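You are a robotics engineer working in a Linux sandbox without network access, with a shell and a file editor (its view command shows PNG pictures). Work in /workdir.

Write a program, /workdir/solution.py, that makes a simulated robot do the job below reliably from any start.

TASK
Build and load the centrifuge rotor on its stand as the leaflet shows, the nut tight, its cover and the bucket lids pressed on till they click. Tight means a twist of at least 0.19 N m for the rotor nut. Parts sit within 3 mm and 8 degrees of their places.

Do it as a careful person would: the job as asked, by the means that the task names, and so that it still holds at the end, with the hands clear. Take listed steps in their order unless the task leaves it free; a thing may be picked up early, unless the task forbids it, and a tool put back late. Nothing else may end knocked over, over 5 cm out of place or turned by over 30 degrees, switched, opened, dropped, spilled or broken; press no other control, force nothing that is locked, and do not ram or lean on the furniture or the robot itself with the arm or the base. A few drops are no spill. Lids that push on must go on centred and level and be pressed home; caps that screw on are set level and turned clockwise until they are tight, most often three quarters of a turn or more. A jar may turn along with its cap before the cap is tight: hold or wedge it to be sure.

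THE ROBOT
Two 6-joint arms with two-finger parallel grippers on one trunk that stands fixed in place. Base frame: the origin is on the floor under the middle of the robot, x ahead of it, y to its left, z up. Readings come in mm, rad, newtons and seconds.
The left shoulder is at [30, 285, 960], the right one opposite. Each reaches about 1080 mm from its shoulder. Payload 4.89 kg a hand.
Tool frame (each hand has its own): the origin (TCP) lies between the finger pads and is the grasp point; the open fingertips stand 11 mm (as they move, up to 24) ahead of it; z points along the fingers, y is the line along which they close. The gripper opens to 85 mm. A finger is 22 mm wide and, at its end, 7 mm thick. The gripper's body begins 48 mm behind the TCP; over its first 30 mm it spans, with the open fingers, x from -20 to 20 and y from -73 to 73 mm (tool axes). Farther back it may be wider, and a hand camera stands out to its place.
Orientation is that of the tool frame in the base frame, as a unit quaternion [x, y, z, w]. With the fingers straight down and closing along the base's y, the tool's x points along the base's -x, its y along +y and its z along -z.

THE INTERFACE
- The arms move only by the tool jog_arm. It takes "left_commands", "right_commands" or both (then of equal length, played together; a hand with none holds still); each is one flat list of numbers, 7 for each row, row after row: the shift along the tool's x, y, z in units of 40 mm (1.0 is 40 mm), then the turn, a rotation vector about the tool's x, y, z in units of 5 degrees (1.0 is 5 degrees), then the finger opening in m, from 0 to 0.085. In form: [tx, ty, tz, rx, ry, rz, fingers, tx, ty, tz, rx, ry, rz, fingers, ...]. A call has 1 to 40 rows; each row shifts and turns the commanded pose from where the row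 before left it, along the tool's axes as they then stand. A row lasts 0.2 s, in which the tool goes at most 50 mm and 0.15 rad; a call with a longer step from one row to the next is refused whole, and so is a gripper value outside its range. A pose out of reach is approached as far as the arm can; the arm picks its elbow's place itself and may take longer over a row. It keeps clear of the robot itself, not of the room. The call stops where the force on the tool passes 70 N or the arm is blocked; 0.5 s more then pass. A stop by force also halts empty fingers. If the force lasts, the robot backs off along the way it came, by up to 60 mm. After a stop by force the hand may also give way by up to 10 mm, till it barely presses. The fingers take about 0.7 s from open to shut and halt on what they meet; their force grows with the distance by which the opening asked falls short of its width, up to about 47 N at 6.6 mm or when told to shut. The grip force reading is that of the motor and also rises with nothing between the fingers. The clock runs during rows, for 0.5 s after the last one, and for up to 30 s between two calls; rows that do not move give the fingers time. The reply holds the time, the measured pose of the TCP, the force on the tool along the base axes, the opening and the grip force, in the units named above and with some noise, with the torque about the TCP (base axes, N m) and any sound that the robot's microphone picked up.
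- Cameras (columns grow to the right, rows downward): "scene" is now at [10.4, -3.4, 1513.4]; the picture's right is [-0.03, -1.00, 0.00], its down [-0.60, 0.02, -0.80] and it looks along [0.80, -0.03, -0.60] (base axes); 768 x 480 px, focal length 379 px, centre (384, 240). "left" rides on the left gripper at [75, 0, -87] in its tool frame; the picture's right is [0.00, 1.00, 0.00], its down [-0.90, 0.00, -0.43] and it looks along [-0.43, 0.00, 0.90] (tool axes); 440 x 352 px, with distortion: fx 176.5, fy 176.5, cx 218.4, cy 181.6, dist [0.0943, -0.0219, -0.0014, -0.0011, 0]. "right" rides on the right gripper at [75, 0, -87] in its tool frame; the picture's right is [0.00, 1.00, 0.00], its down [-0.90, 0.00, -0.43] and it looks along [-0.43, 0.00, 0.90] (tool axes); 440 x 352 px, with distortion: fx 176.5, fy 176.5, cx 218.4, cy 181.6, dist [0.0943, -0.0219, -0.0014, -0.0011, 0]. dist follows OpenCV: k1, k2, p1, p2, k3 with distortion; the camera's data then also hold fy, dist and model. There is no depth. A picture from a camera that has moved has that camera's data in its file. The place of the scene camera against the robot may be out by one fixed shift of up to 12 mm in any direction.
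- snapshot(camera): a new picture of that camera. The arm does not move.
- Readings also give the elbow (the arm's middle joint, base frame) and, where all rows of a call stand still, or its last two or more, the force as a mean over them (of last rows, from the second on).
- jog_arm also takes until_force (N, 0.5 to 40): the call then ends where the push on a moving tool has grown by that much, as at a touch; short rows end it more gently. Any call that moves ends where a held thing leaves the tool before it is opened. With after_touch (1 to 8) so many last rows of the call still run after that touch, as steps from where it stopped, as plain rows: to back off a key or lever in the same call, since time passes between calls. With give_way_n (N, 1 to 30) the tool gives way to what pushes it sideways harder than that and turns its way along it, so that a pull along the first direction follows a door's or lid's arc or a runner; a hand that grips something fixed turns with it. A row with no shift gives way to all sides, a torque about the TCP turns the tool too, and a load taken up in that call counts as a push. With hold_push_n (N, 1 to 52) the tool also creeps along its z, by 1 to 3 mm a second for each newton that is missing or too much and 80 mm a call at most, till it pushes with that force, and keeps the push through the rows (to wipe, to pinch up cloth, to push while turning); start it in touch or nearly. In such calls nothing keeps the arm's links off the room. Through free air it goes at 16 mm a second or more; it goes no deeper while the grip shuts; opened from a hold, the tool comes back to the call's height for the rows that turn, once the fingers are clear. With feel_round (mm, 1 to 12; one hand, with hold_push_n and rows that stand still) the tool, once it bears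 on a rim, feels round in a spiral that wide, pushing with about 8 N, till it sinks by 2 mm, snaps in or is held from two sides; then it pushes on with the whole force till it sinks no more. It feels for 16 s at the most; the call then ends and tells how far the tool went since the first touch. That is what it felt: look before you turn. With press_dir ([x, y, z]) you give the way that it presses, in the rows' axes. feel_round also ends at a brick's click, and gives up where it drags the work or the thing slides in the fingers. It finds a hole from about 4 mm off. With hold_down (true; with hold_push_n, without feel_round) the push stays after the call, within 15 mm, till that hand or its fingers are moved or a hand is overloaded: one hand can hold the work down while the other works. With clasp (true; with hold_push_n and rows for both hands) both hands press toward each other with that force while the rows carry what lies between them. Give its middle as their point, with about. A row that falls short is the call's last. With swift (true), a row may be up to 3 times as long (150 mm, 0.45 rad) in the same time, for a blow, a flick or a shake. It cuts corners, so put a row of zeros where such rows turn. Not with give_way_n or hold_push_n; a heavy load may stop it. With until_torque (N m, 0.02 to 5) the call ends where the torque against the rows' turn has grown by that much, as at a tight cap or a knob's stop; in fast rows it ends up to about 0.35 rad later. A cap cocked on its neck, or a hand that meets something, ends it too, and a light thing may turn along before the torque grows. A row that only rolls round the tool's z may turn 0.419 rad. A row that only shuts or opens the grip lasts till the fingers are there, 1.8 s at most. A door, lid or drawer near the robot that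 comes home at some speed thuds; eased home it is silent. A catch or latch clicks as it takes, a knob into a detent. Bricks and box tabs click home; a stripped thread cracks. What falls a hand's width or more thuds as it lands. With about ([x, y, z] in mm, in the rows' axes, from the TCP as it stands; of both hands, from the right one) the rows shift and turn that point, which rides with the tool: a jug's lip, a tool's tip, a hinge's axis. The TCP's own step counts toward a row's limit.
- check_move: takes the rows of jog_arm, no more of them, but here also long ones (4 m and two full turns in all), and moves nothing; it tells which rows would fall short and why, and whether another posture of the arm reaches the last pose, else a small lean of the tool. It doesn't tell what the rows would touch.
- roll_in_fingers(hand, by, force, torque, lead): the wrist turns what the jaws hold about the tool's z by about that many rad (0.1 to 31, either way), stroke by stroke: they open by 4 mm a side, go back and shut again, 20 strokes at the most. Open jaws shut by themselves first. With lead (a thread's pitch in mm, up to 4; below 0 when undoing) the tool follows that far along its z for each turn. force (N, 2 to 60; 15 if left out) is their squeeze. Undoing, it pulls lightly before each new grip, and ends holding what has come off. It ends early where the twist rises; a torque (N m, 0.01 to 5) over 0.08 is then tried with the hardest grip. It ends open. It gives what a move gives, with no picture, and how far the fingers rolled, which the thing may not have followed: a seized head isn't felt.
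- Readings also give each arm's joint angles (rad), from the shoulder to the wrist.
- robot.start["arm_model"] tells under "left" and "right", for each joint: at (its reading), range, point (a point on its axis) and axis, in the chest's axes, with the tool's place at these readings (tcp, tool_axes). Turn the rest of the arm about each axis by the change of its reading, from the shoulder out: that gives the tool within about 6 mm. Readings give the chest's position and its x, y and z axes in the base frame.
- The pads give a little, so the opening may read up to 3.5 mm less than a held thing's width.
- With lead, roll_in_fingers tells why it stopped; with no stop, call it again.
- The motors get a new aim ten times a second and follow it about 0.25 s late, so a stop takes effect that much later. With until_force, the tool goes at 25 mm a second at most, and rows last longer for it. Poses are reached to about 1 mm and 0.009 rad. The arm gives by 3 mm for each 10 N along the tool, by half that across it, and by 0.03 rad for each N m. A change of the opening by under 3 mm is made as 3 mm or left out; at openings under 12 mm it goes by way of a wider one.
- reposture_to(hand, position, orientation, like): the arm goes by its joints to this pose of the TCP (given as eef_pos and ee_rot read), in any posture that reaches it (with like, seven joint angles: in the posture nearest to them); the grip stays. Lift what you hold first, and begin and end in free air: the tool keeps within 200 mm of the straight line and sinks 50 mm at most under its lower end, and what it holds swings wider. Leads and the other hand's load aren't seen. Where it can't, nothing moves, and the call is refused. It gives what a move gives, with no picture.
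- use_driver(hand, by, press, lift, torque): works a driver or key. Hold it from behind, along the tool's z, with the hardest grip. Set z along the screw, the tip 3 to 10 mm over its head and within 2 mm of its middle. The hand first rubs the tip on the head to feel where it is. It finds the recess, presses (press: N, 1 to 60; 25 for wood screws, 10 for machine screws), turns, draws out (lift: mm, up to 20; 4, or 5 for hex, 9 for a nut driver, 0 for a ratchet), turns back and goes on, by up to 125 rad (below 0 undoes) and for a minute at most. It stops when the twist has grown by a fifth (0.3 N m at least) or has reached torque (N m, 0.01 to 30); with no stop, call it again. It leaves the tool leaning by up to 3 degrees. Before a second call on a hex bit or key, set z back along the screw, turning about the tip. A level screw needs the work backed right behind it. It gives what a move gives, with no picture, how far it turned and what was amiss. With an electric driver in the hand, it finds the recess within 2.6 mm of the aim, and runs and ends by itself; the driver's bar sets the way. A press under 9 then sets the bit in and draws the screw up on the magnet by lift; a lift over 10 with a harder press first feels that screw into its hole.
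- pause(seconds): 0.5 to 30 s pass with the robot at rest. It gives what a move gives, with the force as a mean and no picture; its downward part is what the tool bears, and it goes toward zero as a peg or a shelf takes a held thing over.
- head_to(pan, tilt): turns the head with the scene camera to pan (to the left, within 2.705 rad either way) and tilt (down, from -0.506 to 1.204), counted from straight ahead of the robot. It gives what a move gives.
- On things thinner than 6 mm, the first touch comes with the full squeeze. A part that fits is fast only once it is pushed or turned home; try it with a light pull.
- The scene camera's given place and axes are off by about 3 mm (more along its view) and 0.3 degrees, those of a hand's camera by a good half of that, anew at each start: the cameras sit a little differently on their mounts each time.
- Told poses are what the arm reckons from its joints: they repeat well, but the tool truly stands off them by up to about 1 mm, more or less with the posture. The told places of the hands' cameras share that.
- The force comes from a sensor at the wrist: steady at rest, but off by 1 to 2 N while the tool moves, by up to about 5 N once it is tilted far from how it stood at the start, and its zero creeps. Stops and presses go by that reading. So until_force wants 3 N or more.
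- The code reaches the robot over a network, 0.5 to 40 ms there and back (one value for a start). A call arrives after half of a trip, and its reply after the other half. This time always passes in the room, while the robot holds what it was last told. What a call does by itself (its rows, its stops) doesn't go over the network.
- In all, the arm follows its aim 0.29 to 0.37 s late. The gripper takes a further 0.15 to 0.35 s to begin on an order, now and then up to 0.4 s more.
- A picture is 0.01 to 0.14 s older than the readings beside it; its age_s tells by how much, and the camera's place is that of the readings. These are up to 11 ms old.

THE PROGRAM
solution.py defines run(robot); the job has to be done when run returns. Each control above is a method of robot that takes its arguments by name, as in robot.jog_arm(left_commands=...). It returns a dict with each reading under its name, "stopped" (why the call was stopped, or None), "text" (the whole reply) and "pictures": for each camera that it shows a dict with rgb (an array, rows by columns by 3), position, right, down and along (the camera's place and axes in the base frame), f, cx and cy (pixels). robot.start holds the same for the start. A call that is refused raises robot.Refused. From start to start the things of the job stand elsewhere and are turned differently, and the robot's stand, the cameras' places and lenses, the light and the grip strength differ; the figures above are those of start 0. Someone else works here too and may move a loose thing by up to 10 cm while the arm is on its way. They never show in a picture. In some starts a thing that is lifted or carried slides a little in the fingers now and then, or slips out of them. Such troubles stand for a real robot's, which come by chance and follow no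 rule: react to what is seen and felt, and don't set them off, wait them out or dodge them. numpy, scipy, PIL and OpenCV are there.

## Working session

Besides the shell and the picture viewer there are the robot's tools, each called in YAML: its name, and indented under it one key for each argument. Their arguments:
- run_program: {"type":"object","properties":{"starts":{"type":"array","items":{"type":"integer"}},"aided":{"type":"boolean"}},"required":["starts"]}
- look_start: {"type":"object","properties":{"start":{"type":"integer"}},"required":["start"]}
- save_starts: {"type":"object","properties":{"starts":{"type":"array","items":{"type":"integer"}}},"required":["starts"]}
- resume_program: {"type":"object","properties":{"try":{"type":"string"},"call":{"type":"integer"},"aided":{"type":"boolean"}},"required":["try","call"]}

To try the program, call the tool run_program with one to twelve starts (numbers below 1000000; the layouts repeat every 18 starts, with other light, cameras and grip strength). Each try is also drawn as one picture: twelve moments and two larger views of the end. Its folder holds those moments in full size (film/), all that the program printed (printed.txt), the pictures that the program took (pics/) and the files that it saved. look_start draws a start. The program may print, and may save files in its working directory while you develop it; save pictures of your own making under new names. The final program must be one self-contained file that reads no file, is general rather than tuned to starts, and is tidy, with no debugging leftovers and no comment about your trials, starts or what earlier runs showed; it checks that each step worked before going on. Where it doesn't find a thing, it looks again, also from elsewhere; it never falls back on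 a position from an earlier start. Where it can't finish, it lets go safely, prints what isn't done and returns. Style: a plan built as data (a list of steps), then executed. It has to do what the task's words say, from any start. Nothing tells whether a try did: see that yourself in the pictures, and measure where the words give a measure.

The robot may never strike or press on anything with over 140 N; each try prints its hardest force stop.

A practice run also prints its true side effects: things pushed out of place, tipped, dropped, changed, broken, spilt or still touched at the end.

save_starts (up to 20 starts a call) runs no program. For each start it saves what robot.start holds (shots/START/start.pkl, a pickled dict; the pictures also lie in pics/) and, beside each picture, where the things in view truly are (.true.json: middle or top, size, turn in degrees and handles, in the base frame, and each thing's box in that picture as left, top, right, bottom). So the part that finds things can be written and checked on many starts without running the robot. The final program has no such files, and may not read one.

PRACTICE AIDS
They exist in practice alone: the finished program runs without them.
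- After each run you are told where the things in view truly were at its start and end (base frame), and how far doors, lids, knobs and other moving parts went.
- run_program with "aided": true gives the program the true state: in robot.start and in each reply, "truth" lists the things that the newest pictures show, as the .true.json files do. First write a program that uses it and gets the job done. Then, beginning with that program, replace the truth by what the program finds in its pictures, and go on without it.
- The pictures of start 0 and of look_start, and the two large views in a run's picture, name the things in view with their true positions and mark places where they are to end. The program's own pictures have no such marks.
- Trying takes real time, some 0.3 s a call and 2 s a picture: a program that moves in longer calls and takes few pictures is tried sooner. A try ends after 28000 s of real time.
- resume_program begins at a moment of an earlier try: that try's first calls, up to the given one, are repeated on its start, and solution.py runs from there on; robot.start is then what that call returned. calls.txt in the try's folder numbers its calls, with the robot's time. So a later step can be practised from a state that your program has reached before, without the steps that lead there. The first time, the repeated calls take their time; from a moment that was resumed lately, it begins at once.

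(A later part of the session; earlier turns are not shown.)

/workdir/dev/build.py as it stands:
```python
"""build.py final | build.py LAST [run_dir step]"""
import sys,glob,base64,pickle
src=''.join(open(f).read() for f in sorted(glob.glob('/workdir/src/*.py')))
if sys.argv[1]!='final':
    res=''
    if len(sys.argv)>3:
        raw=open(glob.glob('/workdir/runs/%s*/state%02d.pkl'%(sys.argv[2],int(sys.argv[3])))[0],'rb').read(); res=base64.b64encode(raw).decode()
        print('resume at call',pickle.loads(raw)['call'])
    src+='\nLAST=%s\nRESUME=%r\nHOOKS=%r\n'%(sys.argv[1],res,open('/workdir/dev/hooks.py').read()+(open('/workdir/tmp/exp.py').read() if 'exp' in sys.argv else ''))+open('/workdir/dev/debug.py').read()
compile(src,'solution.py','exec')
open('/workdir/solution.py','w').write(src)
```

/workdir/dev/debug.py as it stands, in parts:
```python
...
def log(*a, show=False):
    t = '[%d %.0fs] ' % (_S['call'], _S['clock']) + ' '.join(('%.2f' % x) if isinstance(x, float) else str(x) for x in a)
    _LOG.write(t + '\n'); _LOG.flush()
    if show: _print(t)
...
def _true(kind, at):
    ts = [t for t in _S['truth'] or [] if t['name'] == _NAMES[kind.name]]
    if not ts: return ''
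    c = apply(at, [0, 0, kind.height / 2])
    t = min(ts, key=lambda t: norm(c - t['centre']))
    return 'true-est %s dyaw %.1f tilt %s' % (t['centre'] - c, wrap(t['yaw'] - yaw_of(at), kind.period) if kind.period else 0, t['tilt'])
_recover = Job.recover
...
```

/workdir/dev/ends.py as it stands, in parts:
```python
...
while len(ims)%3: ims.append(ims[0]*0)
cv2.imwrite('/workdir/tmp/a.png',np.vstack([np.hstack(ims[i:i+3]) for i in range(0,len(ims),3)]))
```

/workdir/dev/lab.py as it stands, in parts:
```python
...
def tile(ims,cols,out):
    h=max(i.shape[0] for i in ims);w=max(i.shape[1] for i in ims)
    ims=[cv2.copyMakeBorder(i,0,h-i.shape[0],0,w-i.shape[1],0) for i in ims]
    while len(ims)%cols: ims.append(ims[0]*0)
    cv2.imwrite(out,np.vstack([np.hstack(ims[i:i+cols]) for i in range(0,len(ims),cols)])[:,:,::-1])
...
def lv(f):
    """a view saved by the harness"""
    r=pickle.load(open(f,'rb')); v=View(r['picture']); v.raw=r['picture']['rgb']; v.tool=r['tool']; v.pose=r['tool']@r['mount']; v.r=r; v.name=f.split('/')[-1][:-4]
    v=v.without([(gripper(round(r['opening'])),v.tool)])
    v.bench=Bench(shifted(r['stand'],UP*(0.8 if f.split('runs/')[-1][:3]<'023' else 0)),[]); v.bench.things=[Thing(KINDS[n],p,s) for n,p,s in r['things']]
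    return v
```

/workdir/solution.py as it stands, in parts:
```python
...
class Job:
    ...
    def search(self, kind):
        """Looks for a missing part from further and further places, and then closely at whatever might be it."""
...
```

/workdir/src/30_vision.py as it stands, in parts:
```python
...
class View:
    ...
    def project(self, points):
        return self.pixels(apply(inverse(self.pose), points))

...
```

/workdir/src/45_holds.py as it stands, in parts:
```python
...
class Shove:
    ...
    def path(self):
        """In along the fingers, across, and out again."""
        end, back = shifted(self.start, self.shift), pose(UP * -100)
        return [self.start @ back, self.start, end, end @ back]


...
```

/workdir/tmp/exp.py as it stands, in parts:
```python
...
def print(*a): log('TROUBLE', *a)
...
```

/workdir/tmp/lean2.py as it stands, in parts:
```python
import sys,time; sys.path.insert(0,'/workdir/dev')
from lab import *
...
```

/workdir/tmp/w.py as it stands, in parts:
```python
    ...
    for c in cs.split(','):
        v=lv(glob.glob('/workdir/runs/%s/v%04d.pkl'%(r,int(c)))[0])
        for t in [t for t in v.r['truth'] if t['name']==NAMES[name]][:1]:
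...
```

run_program:
  starts: [40,41,42,43,44,45,46,47]
  aided: true

```text
start 40: the program ran to its end; ended at 4616 s after 1100 calls; force stops 0; side effects: none; picture: runs/040_start40/film.png
truly, at the start (base frame, mm): centrifuge rotor middle [717.0, 296.0, 916.0], turned -92.0 degrees; clamp washer middle [745.0, 174.0, 903.0], turned -119.0 degrees; rotor bucket middle [865.0, -117.0, 939.0], turned -62.0 degrees; tube sleeve middle [780.0, -129.0, 923.0], turned -84.0 degrees; crude oil tube middle [941.0, 349.0, 956.0], turned -116.0 degrees; rotor bucket middle [883.0, -206.0, 939.0], turned -88.0 degrees; tube sleeve middle [773.0, -228.0, 923.0], turned -57.0 degrees; crude oil tube middle [917.0, 298.0, 956.0], turned -116.0 degrees; rotor bucket middle [884.0, -290.0, 939.0], turned -90.0 degrees; tube sleeve middle [771.0, -299.0, 923.0], turned -103.0 degrees; crude oil tube middle [893.0, 248.0, 956.0], turned -116.0 degrees; rotor bucket middle [891.0, -426.0, 939.0], turned -93.0 degrees; tube sleeve middle [796.0, -375.0, 923.0], turned -111.0 degrees; crude oil tube middle [869.0, 197.0, 956.0], turned -116.0 degrees; rotor nut middle [638.0, 44.0, 910.0], turned -111.0 degrees; nut cover middle [703.0, 50.0, 906.0], turned -77.0 degrees
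truly, at the end (base frame, mm): centrifuge rotor middle [820.0, 50.0, 982.0], turned -90.0 degrees; clamp washer middle [820.0, 50.0, 1001.0], turned -108.0 degrees; rotor bucket middle [885.0, 50.0, 961.0], turned 0.0 degrees; crude oil tube middle [754.0, 49.0, 979.0], turned -150.0 degrees; rotor bucket middle [820.0, 116.0, 961.0], turned -90.0 degrees; tube sleeve middle [754.0, 49.0, 985.0], turned -44.0 degrees; rotor bucket middle [820.0, -15.0, 961.0], turned -90.0 degrees; rotor bucket middle [753.0, 49.0, 961.0], turned 0.0 degrees; rotor nut middle [820.0, 50.0, 1015.0], turned -109.0 degrees; nut cover middle [820.0, 50.0, 1025.0], turned -98.0 degrees; bucket lid middle [820.0, -15.0, 1014.0], turned -37.0 degrees; bucket lid middle [885.0, 50.0, 1014.0], turned -114.0 degrees; bucket lid middle [782.0, 87.0, 1012.0], turned -44.0 degrees; bucket lid middle [820.0, 116.0, 1014.0], turned -82.0 degrees
[1098 4607s] GAVEUP 19 the lid could not be fitted

start 41: the program ran to its end; ended at 4740 s after 1389 calls; force stops 0; side effects: none; picture: runs/040_start41/film.png
truly, at the start (base frame, mm): centrifuge rotor middle [692.0, 346.0, 916.0], turned -95.0 degrees; clamp washer middle [596.0, 53.0, 903.0], turned -58.0 degrees; rotor bucket middle [894.0, -113.0, 939.0], turned -107.0 degrees; tube sleeve middle [761.0, -116.0, 923.0], turned -55.0 degrees; crude oil tube middle [901.0, 451.0, 956.0], turned -112.0 degrees; rotor bucket middle [859.0, -224.0, 939.0], turned -102.0 degrees; tube sleeve middle [749.0, -224.0, 923.0], turned -105.0 degrees; crude oil tube middle [881.0, 399.0, 956.0], turned -112.0 degrees; rotor bucket middle [963.0, -207.0, 939.0], turned -117.0 degrees; tube sleeve middle [760.0, -301.0,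 923.0], turned -77.0 degrees; crude oil tube middle [860.0, 347.0, 956.0], turned -112.0 degrees; rotor bucket middle [969.0, -394.0, 939.0], turned -94.0 degrees; tube sleeve middle [766.0, -394.0, 923.0], turned -122.0 degrees; crude oil tube middle [840.0, 295.0, 956.0], turned -112.0 degrees; rotor nut middle [672.0, 179.0, 910.0], turned -62.0 degrees; nut cover middle [627.0, -41.0, 906.0], turned -58.0 degrees
truly, at the end (base frame, mm): centrifuge rotor middle [820.0, 50.0, 982.0], turned 91.0 degrees; clamp washer middle [820.0, 50.0, 1001.0], turned -51.0 degrees; rotor bucket middle [887.0, 51.0, 961.0], turned -179.0 degrees; tube sleeve middle [886.0, 51.0, 985.0], turned -44.0 degrees; crude oil tube middle [901.0, 451.0, 956.0], turned -112.0 degrees; rotor bucket middle [822.0, -16.0, 961.0], turned -89.0 degrees; tube sleeve middle [845.0, 72.0, 1005.0], turned -124.0 degrees; crude oil tube middle [881.0, 399.0, 956.0], turned -112.0 degrees; rotor bucket middle [754.0, 49.0, 961.0], turned 1.0 degrees; tube sleeve middle [818.0, 117.0, 985.0], turned -35.0 degrees; crude oil tube middle [860.0, 347.0, 956.0], turned -112.0 degrees; rotor bucket middle [818.0, 117.0, 961.0], turned -89.0 degrees; tube sleeve middle [821.0, -16.0, 985.0], turned -92.0 degrees; crude oil tube middle [840.0, 295.0, 956.0], turned -112.0 degrees; rotor nut middle [820.0, 50.0, 1015.0], turned -68.0 degrees; nut cover middle [820.0, 50.0, 1025.0], turned -47.0 degrees
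[1387 4730s] GAVEUP 11 the sleeve could not be fitted

start 42: the program ran to its end; ended at 1805 s after 582 calls; force stops 0; side effects: none; picture: runs/040_start42/film.png
truly, at the start (base frame, mm): centrifuge rotor middle [697.0, 346.0, 916.0], turned -101.0 degrees; clamp washer middle [670.0, 140.0, 903.0], turned -124.0 degrees; rotor bucket middle [865.0, -95.0, 939.0], turned -57.0 degrees; tube sleeve middle [712.0, -121.0, 923.0], turned -66.0 degrees; crude oil tube middle [932.0, 395.0, 956.0], turned -110.0 degrees; rotor bucket middle [859.0, -190.0, 939.0], turned -101.0 degrees; tube sleeve middle [780.0, -230.0, 923.0], turned -88.0 degrees; crude oil tube middle [913.0, 342.0, 956.0], turned -110.0 degrees; rotor bucket middle [868.0, -278.0, 939.0], turned -101.0 degrees; tube sleeve middle [773.0, -297.0, 923.0], turned -58.0 degrees; crude oil tube middle [895.0, 289.0, 956.0], turned -110.0 degrees; rotor bucket middle [982.0, -385.0, 939.0], turned -106.0 degrees; tube sleeve middle [749.0, -412.0, 923.0], turned -65.0 degrees; crude oil tube middle [876.0, 237.0, 956.0], turned -110.0 degrees; rotor nut middle [594.0, 44.0, 910.0], turned -106.0 degrees; nut cover middle [620.0, -18.0, 906.0], turned -89.0 degrees
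truly, at the end (base frame, mm): centrifuge rotor middle [820.0, 50.0, 982.0], turned -93.0 degrees; clamp washer middle [820.0, 50.0, 1001.0], turned -145.0 degrees; rotor bucket middle [886.0, 46.0, 961.0], turned -3.0 degrees; tube sleeve middle [886.0, 47.0, 985.0], turned -87.0 degrees; crude oil tube middle [848.0, 150.0, 914.0], turned 79.0 degrees; rotor bucket middle [825.0, 116.0, 961.0], turned -94.0 degrees; tube sleeve middle [824.0, 117.0, 985.0], turned -71.0 degrees; crude oil tube middle [886.0, 47.0, 979.0], turned 177.0 degrees; rotor bucket middle [816.0, -15.0, 961.0], turned -93.0 degrees; tube sleeve middle [816.0, -15.0, 985.0], turned -42.0 degrees; crude oil tube middle [823.0, 116.0, 979.0], turned -170.0 degrees; rotor bucket middle [754.0, 53.0, 961.0], turned -4.0 degrees; tube sleeve middle [754.0, 53.0, 985.0], turned -27.0 degrees; crude oil tube middle [936.0, 91.0, 914.0], turned -171.0 degrees; rotor nut middle [820.0, 50.0, 1015.0], turned -96.0 degrees; nut cover middle [820.0, 50.0, 1025.0], turned -80.0 degrees
[580 1795s] GAVEUP 14 the tube could not be fitted

start 43: the program ran to its end; ended at 1595 s after 547 calls; force stops 0; side effects: cf sleeve2 on the floor; picture: runs/040_start43/film.png
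truly, at the start (base frame, mm): centrifuge rotor middle [703.0, 262.0, 916.0], turned -93.0 degrees; clamp washer middle [590.0, 84.0, 903.0], turned -78.0 degrees; rotor bucket middle [876.0, -137.0, 939.0], turned -71.0 degrees; tube sleeve middle [727.0, -136.0, 923.0], turned -84.0 degrees; crude oil tube middle [930.0, 411.0, 956.0], turned -117.0 degrees; rotor bucket middle [892.0, -208.0, 939.0], turned -93.0 degrees; tube sleeve middle [732.0, -220.0, 923.0], turned -81.0 degrees; crude oil tube middle [905.0, 361.0, 956.0], turned -117.0 degrees; rotor bucket middle [861.0, -300.0, 939.0], turned -111.0 degrees; tube sleeve middle [808.0, -210.0, 923.0], turned -84.0 degrees; crude oil tube middle [879.0, 311.0, 956.0], turned -117.0 degrees; rotor bucket middle [957.0, -312.0, 939.0], turned -109.0 degrees; tube sleeve middle [853.0, -397.0, 923.0], turned -127.0 degrees; crude oil tube middle [854.0, 262.0, 956.0], turned -117.0 degrees; rotor nut middle [690.0, -1.0, 910.0], turned -96.0 degrees; nut cover middle [612.0, -22.0, 906.0], turned -53.0 degrees
truly, at the end (base frame, mm): centrifuge rotor middle [820.0, 50.0, 982.0], turned -89.0 degrees; tube sleeve middle [819.0, 117.0, 985.0], turned -62.0 degrees; crude oil tube middle [930.0, 411.0, 956.0], turned -117.0 degrees; rotor bucket middle [819.0, 117.0, 961.0], turned -89.0 degrees; tube sleeve middle [479.0, 691.0, 19.0], turned -70.0 degrees; crude oil tube middle [905.0, 361.0, 956.0], turned -117.0 degrees; rotor bucket middle [822.0, -15.0, 961.0], turned -89.0 degrees; tube sleeve middle [886.0, 52.0, 985.0], turned -72.0 degrees; crude oil tube middle [879.0, 311.0, 956.0], turned -117.0 degrees; rotor bucket middle [754.0, 49.0, 961.0], turned 2.0 degrees; tube sleeve middle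 [822.0, -15.0, 985.0], turned -94.0 degrees; crude oil tube middle [854.0, 262.0, 956.0], turned -117.0 degrees; rotor nut middle [820.0, 50.0, 1015.0], turned -94.0 degrees; nut cover middle [820.0, 50.0, 1025.0], turned -33.0 degrees; bucket lid middle [594.0, -115.0, 924.0], turned -88.0 degrees; bucket lid middle [634.0, -203.0, 924.0], turned -115.0 degrees
[545 1588s] GAVEUP 11 the sleeve could not be fitted

start 44: the program ran to its end; ended at 2091 s after 715 calls; force stops 0; side effects: cf sleeve3 on the floor; picture: runs/040_start44/film.png
truly, at the start (base frame, mm): centrifuge rotor middle [700.0, 319.0, 916.0], turned -61.0 degrees; clamp washer middle [641.0, 122.0, 903.0], turned -76.0 degrees; rotor bucket middle [844.0, -120.0, 939.0], turned -121.0 degrees; tube sleeve middle [762.0, -99.0, 923.0], turned -97.0 degrees; crude oil tube middle [929.0, 379.0, 956.0], turned -113.0 degrees; rotor bucket middle [956.0, -228.0, 939.0], turned -87.0 degrees; tube sleeve middle [759.0, -207.0, 923.0], turned -97.0 degrees; crude oil tube middle [907.0, 328.0, 956.0], turned -113.0 degrees; rotor bucket middle [934.0, -309.0, 939.0], turned -91.0 degrees; tube sleeve middle [759.0, -315.0, 923.0], turned -76.0 degrees; crude oil tube middle [885.0, 277.0, 956.0], turned -113.0 degrees; rotor bucket middle [855.0, -397.0, 939.0], turned -67.0 degrees; tube sleeve middle [663.0, -368.0, 923.0], turned -61.0 degrees; crude oil tube middle [863.0, 225.0, 956.0], turned -113.0 degrees; rotor nut middle [605.0, 35.0, 910.0], turned -115.0 degrees; nut cover middle [635.0, -16.0, 906.0], turned -88.0 degrees
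truly, at the end (base frame, mm): centrifuge rotor middle [820.0, 50.0, 982.0], turned -90.0 degrees; rotor bucket middle [753.0, 50.0, 961.0], turned -180.0 degrees; tube sleeve middle [886.0, 52.0, 985.0], turned -26.0 degrees; crude oil tube middle [929.0, 379.0, 956.0], turned -113.0 degrees; rotor bucket middle [821.0, -16.0, 961.0], turned -89.0 degrees; tube sleeve middle [819.0, 116.0, 985.0], turned -67.0 degrees; crude oil tube middle [907.0, 328.0, 956.0], turned -113.0 degrees; rotor bucket middle [820.0, 116.0, 961.0], turned -89.0 degrees; tube sleeve middle [192.0, 443.0, 19.0], turned 21.0 degrees; crude oil tube middle [885.0, 277.0, 956.0], turned -113.0 degrees; rotor bucket middle [886.0, 51.0, 961.0], turned 1.0 degrees; tube sleeve middle [821.0, -16.0, 985.0], turned -42.0 degrees; crude oil tube middle [863.0, 225.0, 956.0], turned -113.0 degrees; rotor nut middle [820.0, 50.0, 1015.0], turned -120.0 degrees; nut cover middle [820.0, 50.0, 1025.0], turned -58.0 degrees; bucket lid middle [695.0, -84.0, 924.0], turned -106.0 degrees
[713 2084s] GAVEUP 11 the sleeve could not be fitted

start 45: the program ran to its end; ended at 1593 s after 386 calls; force stops 0; side effects: none; picture: runs/040_start45/film.png
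truly, at the start (base frame, mm): centrifuge rotor middle [686.0, 344.0, 916.0], turned -83.0 degrees; clamp washer middle [633.0, 110.0, 903.0], turned -63.0 degrees; rotor bucket middle [880.0, -126.0, 939.0], turned -111.0 degrees; tube sleeve middle [728.0, -71.0, 923.0], turned -83.0 degrees; crude oil tube middle [869.0, 419.0, 956.0], turned -92.0 degrees; rotor bucket middle [852.0, -205.0, 939.0], turned -101.0 degrees; tube sleeve middle [738.0, -183.0, 923.0], turned -86.0 degrees; crude oil tube middle [867.0, 363.0, 956.0], turned -92.0 degrees; rotor bucket middle [958.0, -267.0, 939.0], turned -120.0 degrees; tube sleeve middle [686.0, -284.0, 923.0], turned -114.0 degrees; crude oil tube middle [865.0, 307.0, 956.0], turned -92.0 degrees; rotor bucket middle [849.0, -345.0, 939.0], turned -127.0 degrees; tube sleeve middle [770.0, -272.0, 923.0], turned -101.0 degrees; crude oil tube middle [863.0, 251.0, 956.0], turned -92.0 degrees; rotor nut middle [696.0, 103.0, 910.0], turned -77.0 degrees; nut cover middle [616.0, 11.0, 906.0], turned -53.0 degrees
truly, at the end (base frame, mm): centrifuge rotor middle [820.0, 50.0, 982.0], turned -90.0 degrees; clamp washer middle [820.0, 50.0, 1001.0], turned -62.0 degrees; rotor bucket middle [880.0, -126.0, 939.0], turned -111.0 degrees; tube sleeve middle [728.0, -71.0, 923.0], turned -83.0 degrees; crude oil tube middle [869.0, 419.0, 956.0], turned -92.0 degrees; rotor bucket middle [852.0, -205.0, 939.0], turned -101.0 degrees; tube sleeve middle [738.0, -183.0, 923.0], turned -86.0 degrees; crude oil tube middle [867.0, 363.0, 956.0], turned -92.0 degrees; rotor bucket middle [958.0, -267.0, 939.0], turned -120.0 degrees; tube sleeve middle [686.0, -284.0, 923.0], turned -114.0 degrees; crude oil tube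 middle [865.0, 307.0, 956.0], turned -92.0 degrees; rotor bucket middle [849.0, -345.0, 939.0], turned -127.0 degrees; tube sleeve middle [770.0, -272.0, 923.0], turned -101.0 degrees; crude oil tube middle [863.0, 251.0, 956.0], turned -92.0 degrees; rotor nut middle [820.0, 50.0, 1015.0], turned -79.0 degrees; nut cover middle [752.0, 41.0, 917.0], turned -20.0 degrees
[384 1555s] GAVEUP 3 the cover could not be fitted

start 46: the program ran to its end; ended at 1497 s after 376 calls; force stops 0; side effects: none; picture: runs/040_start46/film.png
truly, at the start (base frame, mm): centrifuge rotor middle [697.0, 284.0, 916.0], turned -80.0 degrees; clamp washer middle [674.0, 68.0, 903.0], turned -97.0 degrees; rotor bucket middle [938.0, -100.0, 939.0], turned -79.0 degrees; tube sleeve middle [835.0, -132.0, 923.0], turned -117.0 degrees; crude oil tube middle [847.0, 369.0, 956.0], turned -61.0 degrees; rotor bucket middle [884.0, -228.0, 939.0], turned -84.0 degrees; tube sleeve middle [764.0, -108.0, 923.0], turned -93.0 degrees; crude oil tube middle [873.0, 320.0, 956.0], turned -61.0 degrees; rotor bucket middle [893.0, -306.0, 939.0], turned -67.0 degrees; tube sleeve middle [759.0, -193.0, 923.0], turned -69.0 degrees; crude oil tube middle [900.0, 271.0, 956.0], turned -61.0 degrees; rotor bucket middle [904.0, -397.0, 939.0], turned -76.0 degrees; tube sleeve middle [718.0, -321.0, 923.0], turned -104.0 degrees; crude oil tube middle [927.0, 222.0, 956.0], turned -61.0 degrees; rotor nut middle [695.0, 129.0, 910.0], turned -93.0 degrees; nut cover middle [600.0, -57.0, 906.0], turned -124.0 degrees
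truly, at the end (base frame, mm): centrifuge rotor middle [820.0, 50.0, 982.0], turned -90.0 degrees; clamp washer middle [820.0, 50.0, 1001.0], turned -54.0 degrees; rotor bucket middle [820.0, 116.0, 961.0], turned -89.0 degrees; tube sleeve middle [835.0, -132.0, 923.0], turned -117.0 degrees; crude oil tube middle [847.0, 369.0, 956.0], turned -61.0 degrees; rotor bucket middle [819.0, -16.0, 961.0], turned -89.0 degrees; tube sleeve middle [764.0, -108.0, 923.0], turned -93.0 degrees; crude oil tube middle [873.0, 320.0, 956.0], turned -61.0 degrees; rotor bucket middle [885.0, 49.0, 961.0], turned -1.0 degrees; tube sleeve middle [759.0, -193.0, 923.0], turned -69.0 degrees; crude oil tube middle [900.0, 271.0, 956.0], turned -61.0 degrees; rotor bucket middle [754.0, 62.0, 1006.0], turned 35.0 degrees; tube sleeve middle [718.0, -321.0, 923.0], turned -104.0 degrees; crude oil tube middle [927.0, 222.0, 956.0], turned -61.0 degrees; rotor nut middle [820.0, 50.0, 1015.0], turned -97.0 degrees; nut cover middle [820.0, 50.0, 1025.0], turned -114.0 degrees
[374 1486s] GAVEUP 7 the bucket could not be fitted

start 47: the program ran to its end; ended at 1992 s after 637 calls; force stops 0; side effects: none; picture: runs/040_start47/film.png
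truly, at the start (base frame, mm): centrifuge rotor middle [705.0, 308.0, 916.0], turned -104.0 degrees; clamp washer middle [644.0, 88.0, 903.0], turned -87.0 degrees; rotor bucket middle [871.0, -99.0, 939.0], turned -72.0 degrees; tube sleeve middle [692.0, -36.0, 923.0], turned -71.0 degrees; crude oil tube middle [891.0, 369.0, 956.0], turned -101.0 degrees; rotor bucket middle [879.0, -215.0, 939.0], turned -115.0 degrees; tube sleeve middle [660.0, -189.0, 923.0], turned -56.0 degrees; crude oil tube middle [881.0, 314.0, 956.0], turned -101.0 degrees; rotor bucket middle [991.0, -262.0, 939.0], turned -82.0 degrees; tube sleeve middle [879.0, -295.0, 923.0], turned -66.0 degrees; crude oil tube middle [871.0, 259.0, 956.0], turned -101.0 degrees; rotor bucket middle [1002.0, -359.0, 939.0], turned -136.0 degrees; tube sleeve middle [776.0, -321.0, 923.0], turned -89.0 degrees; crude oil tube middle [860.0, 204.0, 956.0], turned -101.0 degrees; rotor nut middle [720.0, 164.0, 910.0], turned -121.0 degrees; nut cover middle [671.0, 25.0, 906.0], turned -103.0 degrees
truly, at the end (base frame, mm): centrifuge rotor middle [820.0, 50.0, 982.0], turned -90.0 degrees; clamp washer middle [820.0, 50.0, 1001.0], turned -87.0 degrees; rotor bucket middle [887.0, 49.0, 961.0], turned 180.0 degrees; tube sleeve middle [887.0, 50.0, 985.0], turned -70.0 degrees; crude oil tube middle [940.0, -678.0, 914.0], turned -67.0 degrees; rotor bucket middle [821.0, 115.0, 961.0], turned -90.0 degrees; tube sleeve middle [821.0, 115.0, 985.0], turned -24.0 degrees; crude oil tube middle [888.0, 50.0, 979.0], turned -170.0 degrees; rotor bucket middle [821.0, -16.0, 961.0], turned -90.0 degrees; tube sleeve middle [821.0, -15.0, 985.0], turned 66.0 degrees; crude oil tube middle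 [821.0, 114.0, 979.0], turned -111.0 degrees; rotor bucket middle [754.0, 50.0, 961.0], turned -179.0 degrees; tube sleeve middle [754.0, 51.0, 985.0], turned -71.0 degrees; crude oil tube middle [926.0, -113.0, 914.0], turned -12.0 degrees; rotor nut middle [820.0, 50.0, 1015.0], turned -138.0 degrees; nut cover middle [820.0, 50.0, 1025.0], turned -104.0 degrees
[635 1982s] GAVEUP 14 the tube could not be fitted
```

```bash
cd /workdir && python3 dev/build.py final && cmp solution.py old/final_039.py; cat > dev/drops.py <<'E'
import glob,re,sys
n=0
for d in sorted(glob.glob('/workdir/runs/%s_*'%sys.argv[1])):
    out=[];step=None
    for l in open(d+'/log.txt'):
        c=l[1:l.find(' ')]
        if '] STEP' in l: step=l.split('STEP ')[1].split()[0]
        if 'DROPPED' in l: m=re.search(r'DROPPED (\w+) R (\w+)',l); out.append('\n  s%s c%s %s R%s'%(step,c,m[1],m[2])); k=0; n+=1
        if 'LANDED' in l and k<2: k+=1; m=re.search(r'LANDED \w+ (\[.*\]) (\d+)',l); out.append(' %s t%s'%(m[1].replace('.0','').replace(' ',''),m[2]))
        if 'RECOVERED' in l: out.append(' ok %ss'%l.split()[-1])
        if 'GAVEUP' in l: out.append(' GAVEUP')
    print(d[14:],''.join(out))
print(n)
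E
python3 dev/drops.py 040
```

```text
040_start40 
  s16 c333 lid R75 ok 330s
  s17 c414 lid R20 ok 192s
  s18 c499 lid Rlow ok 430s GAVEUP
040_start41 
  s0 c36 rotor R110 [-51,126,22] t5 [-51,127,22] t5 ok 1785s
  s1 c478 washer R45 [-55,14,13] t180 [-77,24,13] t0 ok 241s
  s4 c606 bucket R75 [67,-174,23] t90 [36,-170,23] t90 ok 202s
  s5 c677 bucket R6 [11,68,105] t66 [10,67,105] t63 ok 282s
  s6 c800 bucket R75 [37,-137,23] t90 [-50,181,23] t90 ok 370s
  s7 c911 bucket R75 [-112,86,39] t0 [-66,-2,61] t1 ok 108s
  s9 c966 sleeve R6 [26,29,105] t89 [25,22,105] t90 ok 250s GAVEUP
040_start42 
  s12 c276 tube R75 [29,100,14] t89 [67,-2,79] t0 ok 90s
  s13 c315 tube Rlow [1,67,79] t0 [2,67,79] t1 ok 42s
  s14 c334 tube R75 [168,174,14] t89 [180,142,14] t89 GAVEUP
040_start43 
  s10 c236 sleeve R6 [-8,-108,23] t0 [2,-65,85] t0 ok 76s
  s11 c269 sleeve R6 [-74,506,-881] t86 [-322,905,-881] t86 GAVEUP
040_start44 
  s2 c75 nut Rlow [-214,-15,10] t0 [0,0,115] t0 ok 238s
  s4 c141 bucket R110 [68,-111,39] t0 [66,0,60] t0 ok 126s
  s5 c179 bucket R110 [167,-231,22] t90 [1,67,60] t1 ok 107s
  s6 c223 bucket Rlow [-1,-66,61] t2 [0,-67,61] t2 ok 41s
  s7 c262 bucket R6 [-67,0,61] t0 ok 91s
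  s8 c281 sleeve R45 [201,-584,19] t86 [66,2,85] t0 ok 118s
  s9 c326 sleeve R75 [-628,393,-881] t86 [-1,66,85] t0 ok 181s GAVEUP
040_start45 
  s3 c91 cover R75 [-68,-9,17] t180 GAVEUP
040_start46 
  s1 c56 washer R6 [-10,38,13] t0 [-1,140,3] t0 ok 174s
  s4 c191 bucket Rlow [66,0,60] t0 ok 69s
  s7 c247 bucket R20 [-65,13,106] t69 [-66,12,106] t64 GAVEUP
040_start47 
  s4 c119 bucket R75 [57,-186,23] t90 [-172,30,23] t90 ok 230s
  s6 c213 bucket R6 [41,-157,23] t90 [-174,-385,39] t0 ok 149s
  s7 c267 bucket R75 [-107,-133,23] t90 [-100,-128,22] t90 ok 274s
  s10 c373 sleeve R6 [8,-115,19] t86 [2,-65,85] t0 ok 96s
  s12 c432 tube R45 [164,95,14] t89 [68,0,79] t1 ok 82s
  s14 c485 tube R6 [120,-728,14] t89 [190,36,14] t89 GAVEUP
32
```

```bash
cd /workdir && f(){ awk -F'[][ ]' -v a=$2 '$2>=a' runs/$1/log.txt | grep "choose\|TROUBLE\|SURVEY\|studied\|LANDED" | sed 's/array//g; s/true-est/te/; s/  */ /g; s/\.0,/,/g' | cut -c1-165 | head -$3; echo; }; f 040_start42 276 6; f 040_start42 334 16; f 040_start47 485 16
```

```text
[276 726s] TROUBLE tube for fork 0: it has slipped out of the fingers
[279 730s] LANDED tube [29, 100, 14.0] 89 79.00
[281 733s] SURVEY [('l', [894, 290.0], 0, 0.91, 5.6), ('l', [877, 241.0], 0, 0.84, 4.1), ('l', [913, 342.0], 0, 0.88, 4.7), ('l', [850, 148.0], 89, 0.7, 3.4)] missin
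[281 733s] choose left tube at [913. 342. 956.] tilt 0: h30 l20 -> [888. 49. 927.] tilt 0 h-22 l20 merit 26.3
[300 783s] LANDED tube [67, -2, 79.0] 0 -161.00
[300 783s] choose left tube at [895. 289. 956.] tilt 0: h30 l8 -> [824. 117. 927.] tilt 0 h-22 l8 merit 30.7

[334 846s] TROUBLE tube for fork 3: it has slipped out of the fingers
[337 850s] LANDED tube [168, 174, 14.0] 89 2.00
[341 862s] SURVEY [('l', [849, 149.0], 89, 0.66, 3.0), ('l', [989, 224.0], 89, 0.98, 6.1)] missing False
[341 862s] choose None
[343 874s] TROUBLE tube for fork 3: the tube is not where it was
[343 874s] choose None
[345 881s] studied loose [989. 224. 914.] 89 0.90 te [-1.36 -0.2 0.11] dyaw 0.0 tilt 89
[345 881s] choose None
[345 881s] choose SHOVE tube [168. 174. 14.] 89 ('left', np.True_, -15, 30, ([-19., -46., 0.]))
[352 908s] LANDED tube [180, 142, 14.0] 89 175.00
[388 1033s] SURVEY [('l', [1002, 195.0], 89, 1, 4.2), ('l', [848, 150.0], 89, 0.68, 3.3)] missing False
[388 1033s] choose None
[390 1044s] studied loose [1002. 192. 914.] 89 0.88 te [-1.5 0.26 0.02] dyaw 0.0 tilt 89
[390 1044s] choose None
[392 1052s] TROUBLE tube for fork 3: the tube is not where it was
[392 1052s] choose None

[485 1420s] TROUBLE tube for fork 3: it has slipped out of the fingers
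[488 1425s] LANDED tube [120, -728, 14.0] 89 -67.00
[525 1556s] SURVEY [('l', [985, 145.0], 89, 0.81, 4.3), ('l', [943, -680.0], 89, 0.91, 5.5)] missing False
[525 1556s] choose right tube at [ 943. -680. 915.] tilt 89: h17 l21 -> [ 610. -473. 914.] tilt 89 h-45 l21 merit 27.3
[527 1564s] studied loose [ 941. -680. 915.] 89 0.84 te [-1.07 1.55 -0.86] dyaw 0.0 tilt 89
[527 1564s] choose right tube at [ 941. -680. 915.] tilt 89: h17 l21 -> [ 610. -473. 914.] tilt 89 h-45 l21 merit 26.7
[529 1572s] TROUBLE tube for fork 3: the tube is not where it was
[529 1572s] choose None
[532 1587s] studied loose [985. 145. 915.] 89 0.80 te [-1.32 -0.46 -0.86] dyaw 0.0 tilt 89
[532 1587s] choose None
[532 1587s] choose SHOVE tube [164. 96. 14.] 89 ('left', np.False_, -60, 30, ([ -0., -130., 0.]))
[538 1613s] LANDED tube [190, 36, 14.0] 89 -12.00
[569 1709s] SURVEY [('l', [1012, 87.0], 89, 0.9, 3.9), ('l', [943, -680.0], 89, 0.89, 5.3)] missing False
[569 1709s] choose right tube at [ 943. -680. 915.] tilt 89: h17 l21 -> [ 610. -473. 914.] tilt 89 h-45 l21 merit 21.1
[571 1717s] studied loose [ 941. -679. 915.] 89 0.82 te [-0.87 1.49 -0.84] dyaw 0.0 tilt 89
[571 1717s] choose right tube at [ 941. -679. 915.] tilt 89: h18 l21 -> [ 610. -473. 914.] tilt 89 h-45 l21 merit 20.5
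```

```bash
cd /workdir && f(){ awk -F'[][ ]' -v a=$2 '$2>=a' runs/$1/log.txt | grep "choose\|TROUBLE\|SURVEY\|studied\|LANDED" | sed 's/array//g; s/true-est/te/; s/  */ /g; s/\.0,/,/g' | cut -c1-165 | head -$3; echo; }; f 040_start46 247 12; f 040_start45 91 10; f 040_start41 966 12; f 040_start40 333 12
```

```text
[247 707s] TROUBLE bucket for fork 2: it has slipped out of the fingers
[250 712s] LANDED bucket [-65, 13, 106.0] 69 34.00
[252 716s] LANDED bucket [-66, 12, 106.0] 64 35.00
[269 832s] SURVEY [('u', [756, 102.0], 90, np.float64(0.69), np.float64(1.9)), ('u', [739, 161.0], 8, 0.62, 2.3), ('u', [841, 347.0], 90, np.float64(0.56), np.float6
[269 832s] choose right bucket at [836. -70. 942.] tilt 13: h101 l13 -> [646. -20. 899.] tilt 0 h30 l0 merit 27.9
[272 859s] TROUBLE bucket for fork 2: the bucket is not where it was
[318 1111s] SURVEY [('u', [840, 347.0], 90, np.float64(0.55), np.float64(1.6)), ('l', [780, -19.0], 90, np.float64(0.62), np.float64(3.2)), ('u', [779, 48.0], 90, np
[318 1111s] choose None
[320 1124s] TROUBLE bucket for fork 2: the bucket is not where it was
[335 1218s] SURVEY [('u', [755, 102.0], 90, np.float64(0.7), np.float64(2.0)), ('u', [740, 160.0], 9, 0.66, 2.5), ('u', [491, -83.0], 90, np.float64(0.54), np.float6
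[335 1218s] choose right bucket at [832. -71. 938.] tilt 0: h82 l8 -> [755. 51. 921.] tilt 0 h39 l8 merit 22.6
[337 1235s] TROUBLE bucket for fork 2: the bucket is not where it was

[91 346s] TROUBLE cover: it has slipped out of the fingers
[94 350s] LANDED cover [-68, -9, 17.0] 180 -20.00
[96 353s] SURVEY [('l', [753, 42.0], 180, 0.92, 4.0)] missing False
[96 353s] choose None
[98 362s] studied loose [753. 42. 915.] 180 0.86 te [-0.84 -0.53 1.64] dyaw 0.0 tilt 180
[98 362s] choose None
[98 362s] choose SHOVE cover [-68. -9. 16.] 180 None
[98 362s] choose ROOM None
[98 362s] TROUBLE cover: none is found that the fingers can get at
[138 520s] studied unsure [752. 42. 915.] 180 0.90 te [-0.48 -0.92 1.66] dyaw 0.0 tilt 180

[966 3371s] TROUBLE sleeve for fork 1: it has slipped out of the fingers
[969 3375s] LANDED sleeve [26, 29, 105.0] 89 -132.00
[1011 3522s] studied unsure [ 847. 77. 1007.] 86 0.65 te [-0.53 1.8 -1.94] dyaw 0.0 tilt 89
[1014 3538s] SURVEY [('l', [767, -394.0], 0, 0.94, 8.5), ('l', [762, -301.0], 0, 0.93, 7.7), ('u', [847, 77.0], 86, 0.65, 2.8), ('u', [876, -67.0], 9, 0.51, 1.1)] mi
[1014 3538s] choose right sleeve at [ 762. -301. 923.] tilt 0: h10 l20 -> [817. 117. 962.] tilt 0 h52 l20 merit 21.9
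[1034 3588s] LANDED sleeve [25, 22, 105.0] 90 -124.00
[1034 3588s] LANDED sleeve [-2, 67, 85.0] 0 -35.00
[1034 3588s] choose right sleeve at [ 767. -394. 922.] tilt 0: h-0 l8 -> [824. -16. 962.] tilt 0 h31 l8 merit 29.4
[1093 3767s] SURVEY [('l', [911, -25.0], 29, 0.6, 1.1)] missing False
[1093 3767s] choose right sleeve at [911. -25. 928.] tilt 29: h134 l25 -> [755. 48. 962.] tilt 0 h31 l32 merit 12.8
[1096 3787s] TROUBLE sleeve for fork 2: the sleeve is not where it was
[1139 3935s] SURVEY [] missing True

[333 869s] TROUBLE lid for fork 0: it has slipped out of the fingers
[379 1092s] studied loose [860. -6. 940.] 28 0.75 
[379 1092s] SURVEY [('l', [666, -378.0], 0, 0.81, 7.3), ('l', [610, -233.0], 0, 0.97, 8.9), ('l', [692, -198.0], 0, 0.9, 11.5), ('u', [758, 25.0], 18, 0.64, 2.1), ('
[379 1092s] choose right lid at [ 692. -198. 923.] tilt 0: h20 l24 -> [886. 51. 989.] tilt 0 h30 l24 merit 31.4
[403 1172s] choose right lid at [ 609. -233. 924.] tilt 0: h20 l20 -> [821. 118. 989.] tilt 0 h40 l20 merit 31.8
[414 1216s] TROUBLE lid for fork 1: it has slipped out of the fingers
[417 1221s] SURVEY [('l', [666, -378.0], 0, 0.81, 7.3), ('l', [860, -6.0], 28, 0.75, 2.4), ('l', [818, 19.0], 11, 1, 3.4)] missing False
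[417 1221s] choose right lid at [ 666. -378. 923.] tilt 0: h-0 l20 -> [821. 118. 989.] tilt 0 h40 l20 merit 29.0
[447 1301s] TROUBLE lid for fork 1: it is not seen on its seat
[462 1332s] TROUBLE lid for fork 1: it is not seen on its seat
[477 1364s] SURVEY [('l', [860, -6.0], 28, 0.75, 2.4), ('l', [818, 19.0], 11, 1, 3.4)] missing False
[477 1364s] choose None
```

```bash
cd /workdir && cat > tmp/views.py <<'E'
"""views.py scale RUN:call:x,y,z ... : views cropped round a place (relative to the stand)"""
import sys; sys.path.insert(0,'/workdir/dev')
from lab import *
sc=float(sys.argv[1]); ims=[]
for a in sys.argv[2:]:
    run,c,at=a.split(':'); at=np.array(eval(at),float)+[820,50,900]
    v=lv(glob.glob('/workdir/runs/%s/v%04d.pkl'%(run,int(c)))[0])
    p=v.project(at); M=np.array([[-sc,0,150+sc*p[0]],[0,-sc,150+sc*p[1]]],float)
    im=cv2.warpAffine(v.raw,M,(300,300),flags=cv2.INTER_CUBIC); cv2.putText(im,'%s %s'%(run[4:],c),(4,14),0,0.45,(255,255,0),1); ims.append(im)
tile(ims,4,'/workdir/tmp/a.png')
E
python3 tmp/views.py 1.6 040_start42:281:29,100,14 040_start42:343:29,100,14 040_start47:529:120,-728,14 040_start46:250:-65,13,100 040_start46:252:-65,13,100 040_start41:1011:26,29,105 040_start40:379:40,-56,40 040_start40:417:0,-30,110
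```

```text
(no output)
```

View /workdir/tmp/a.png

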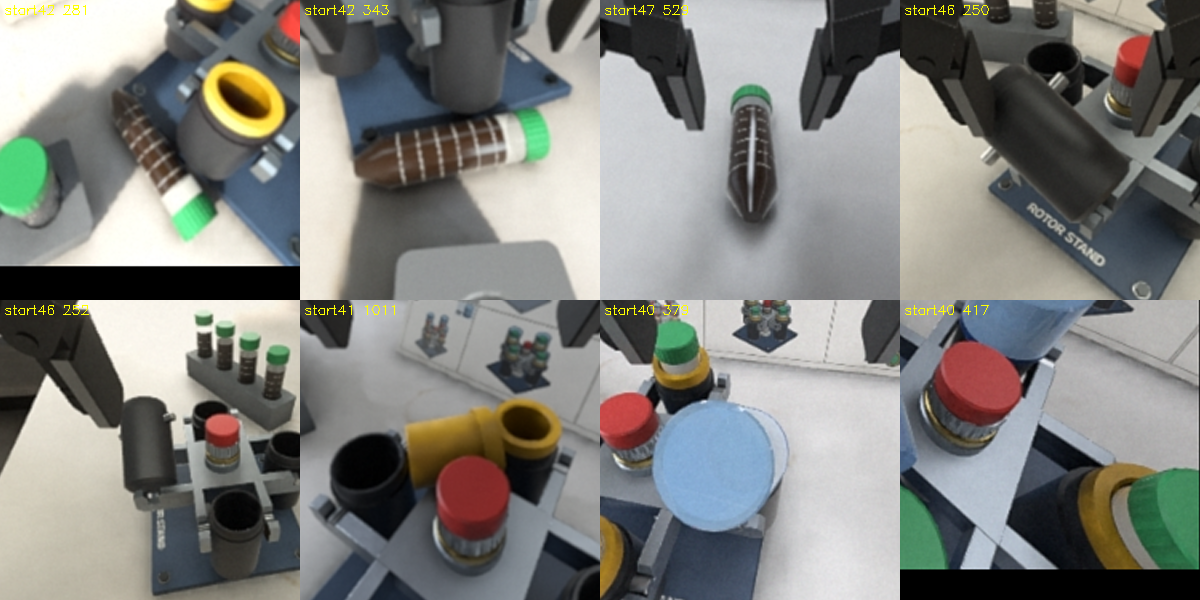

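```bash
cd /workdir && ls && wc -l src/*.py solution.py && python3 dev/build.py final && cmp solution.py old/final_039.py && echo same
```

```text
dev
old
pics
runs
shots
solution.py
src
start0
tmp
   168 src/10_geometry.py
   174 src/20_parts.py
   248 src/30_vision.py
   228 src/35_finding.py
   157 src/40_hand.py
   152 src/45_holds.py
   310 src/50_bench.py
   500 src/60_job.py
  1937 solution.py
  3874 total
same
```

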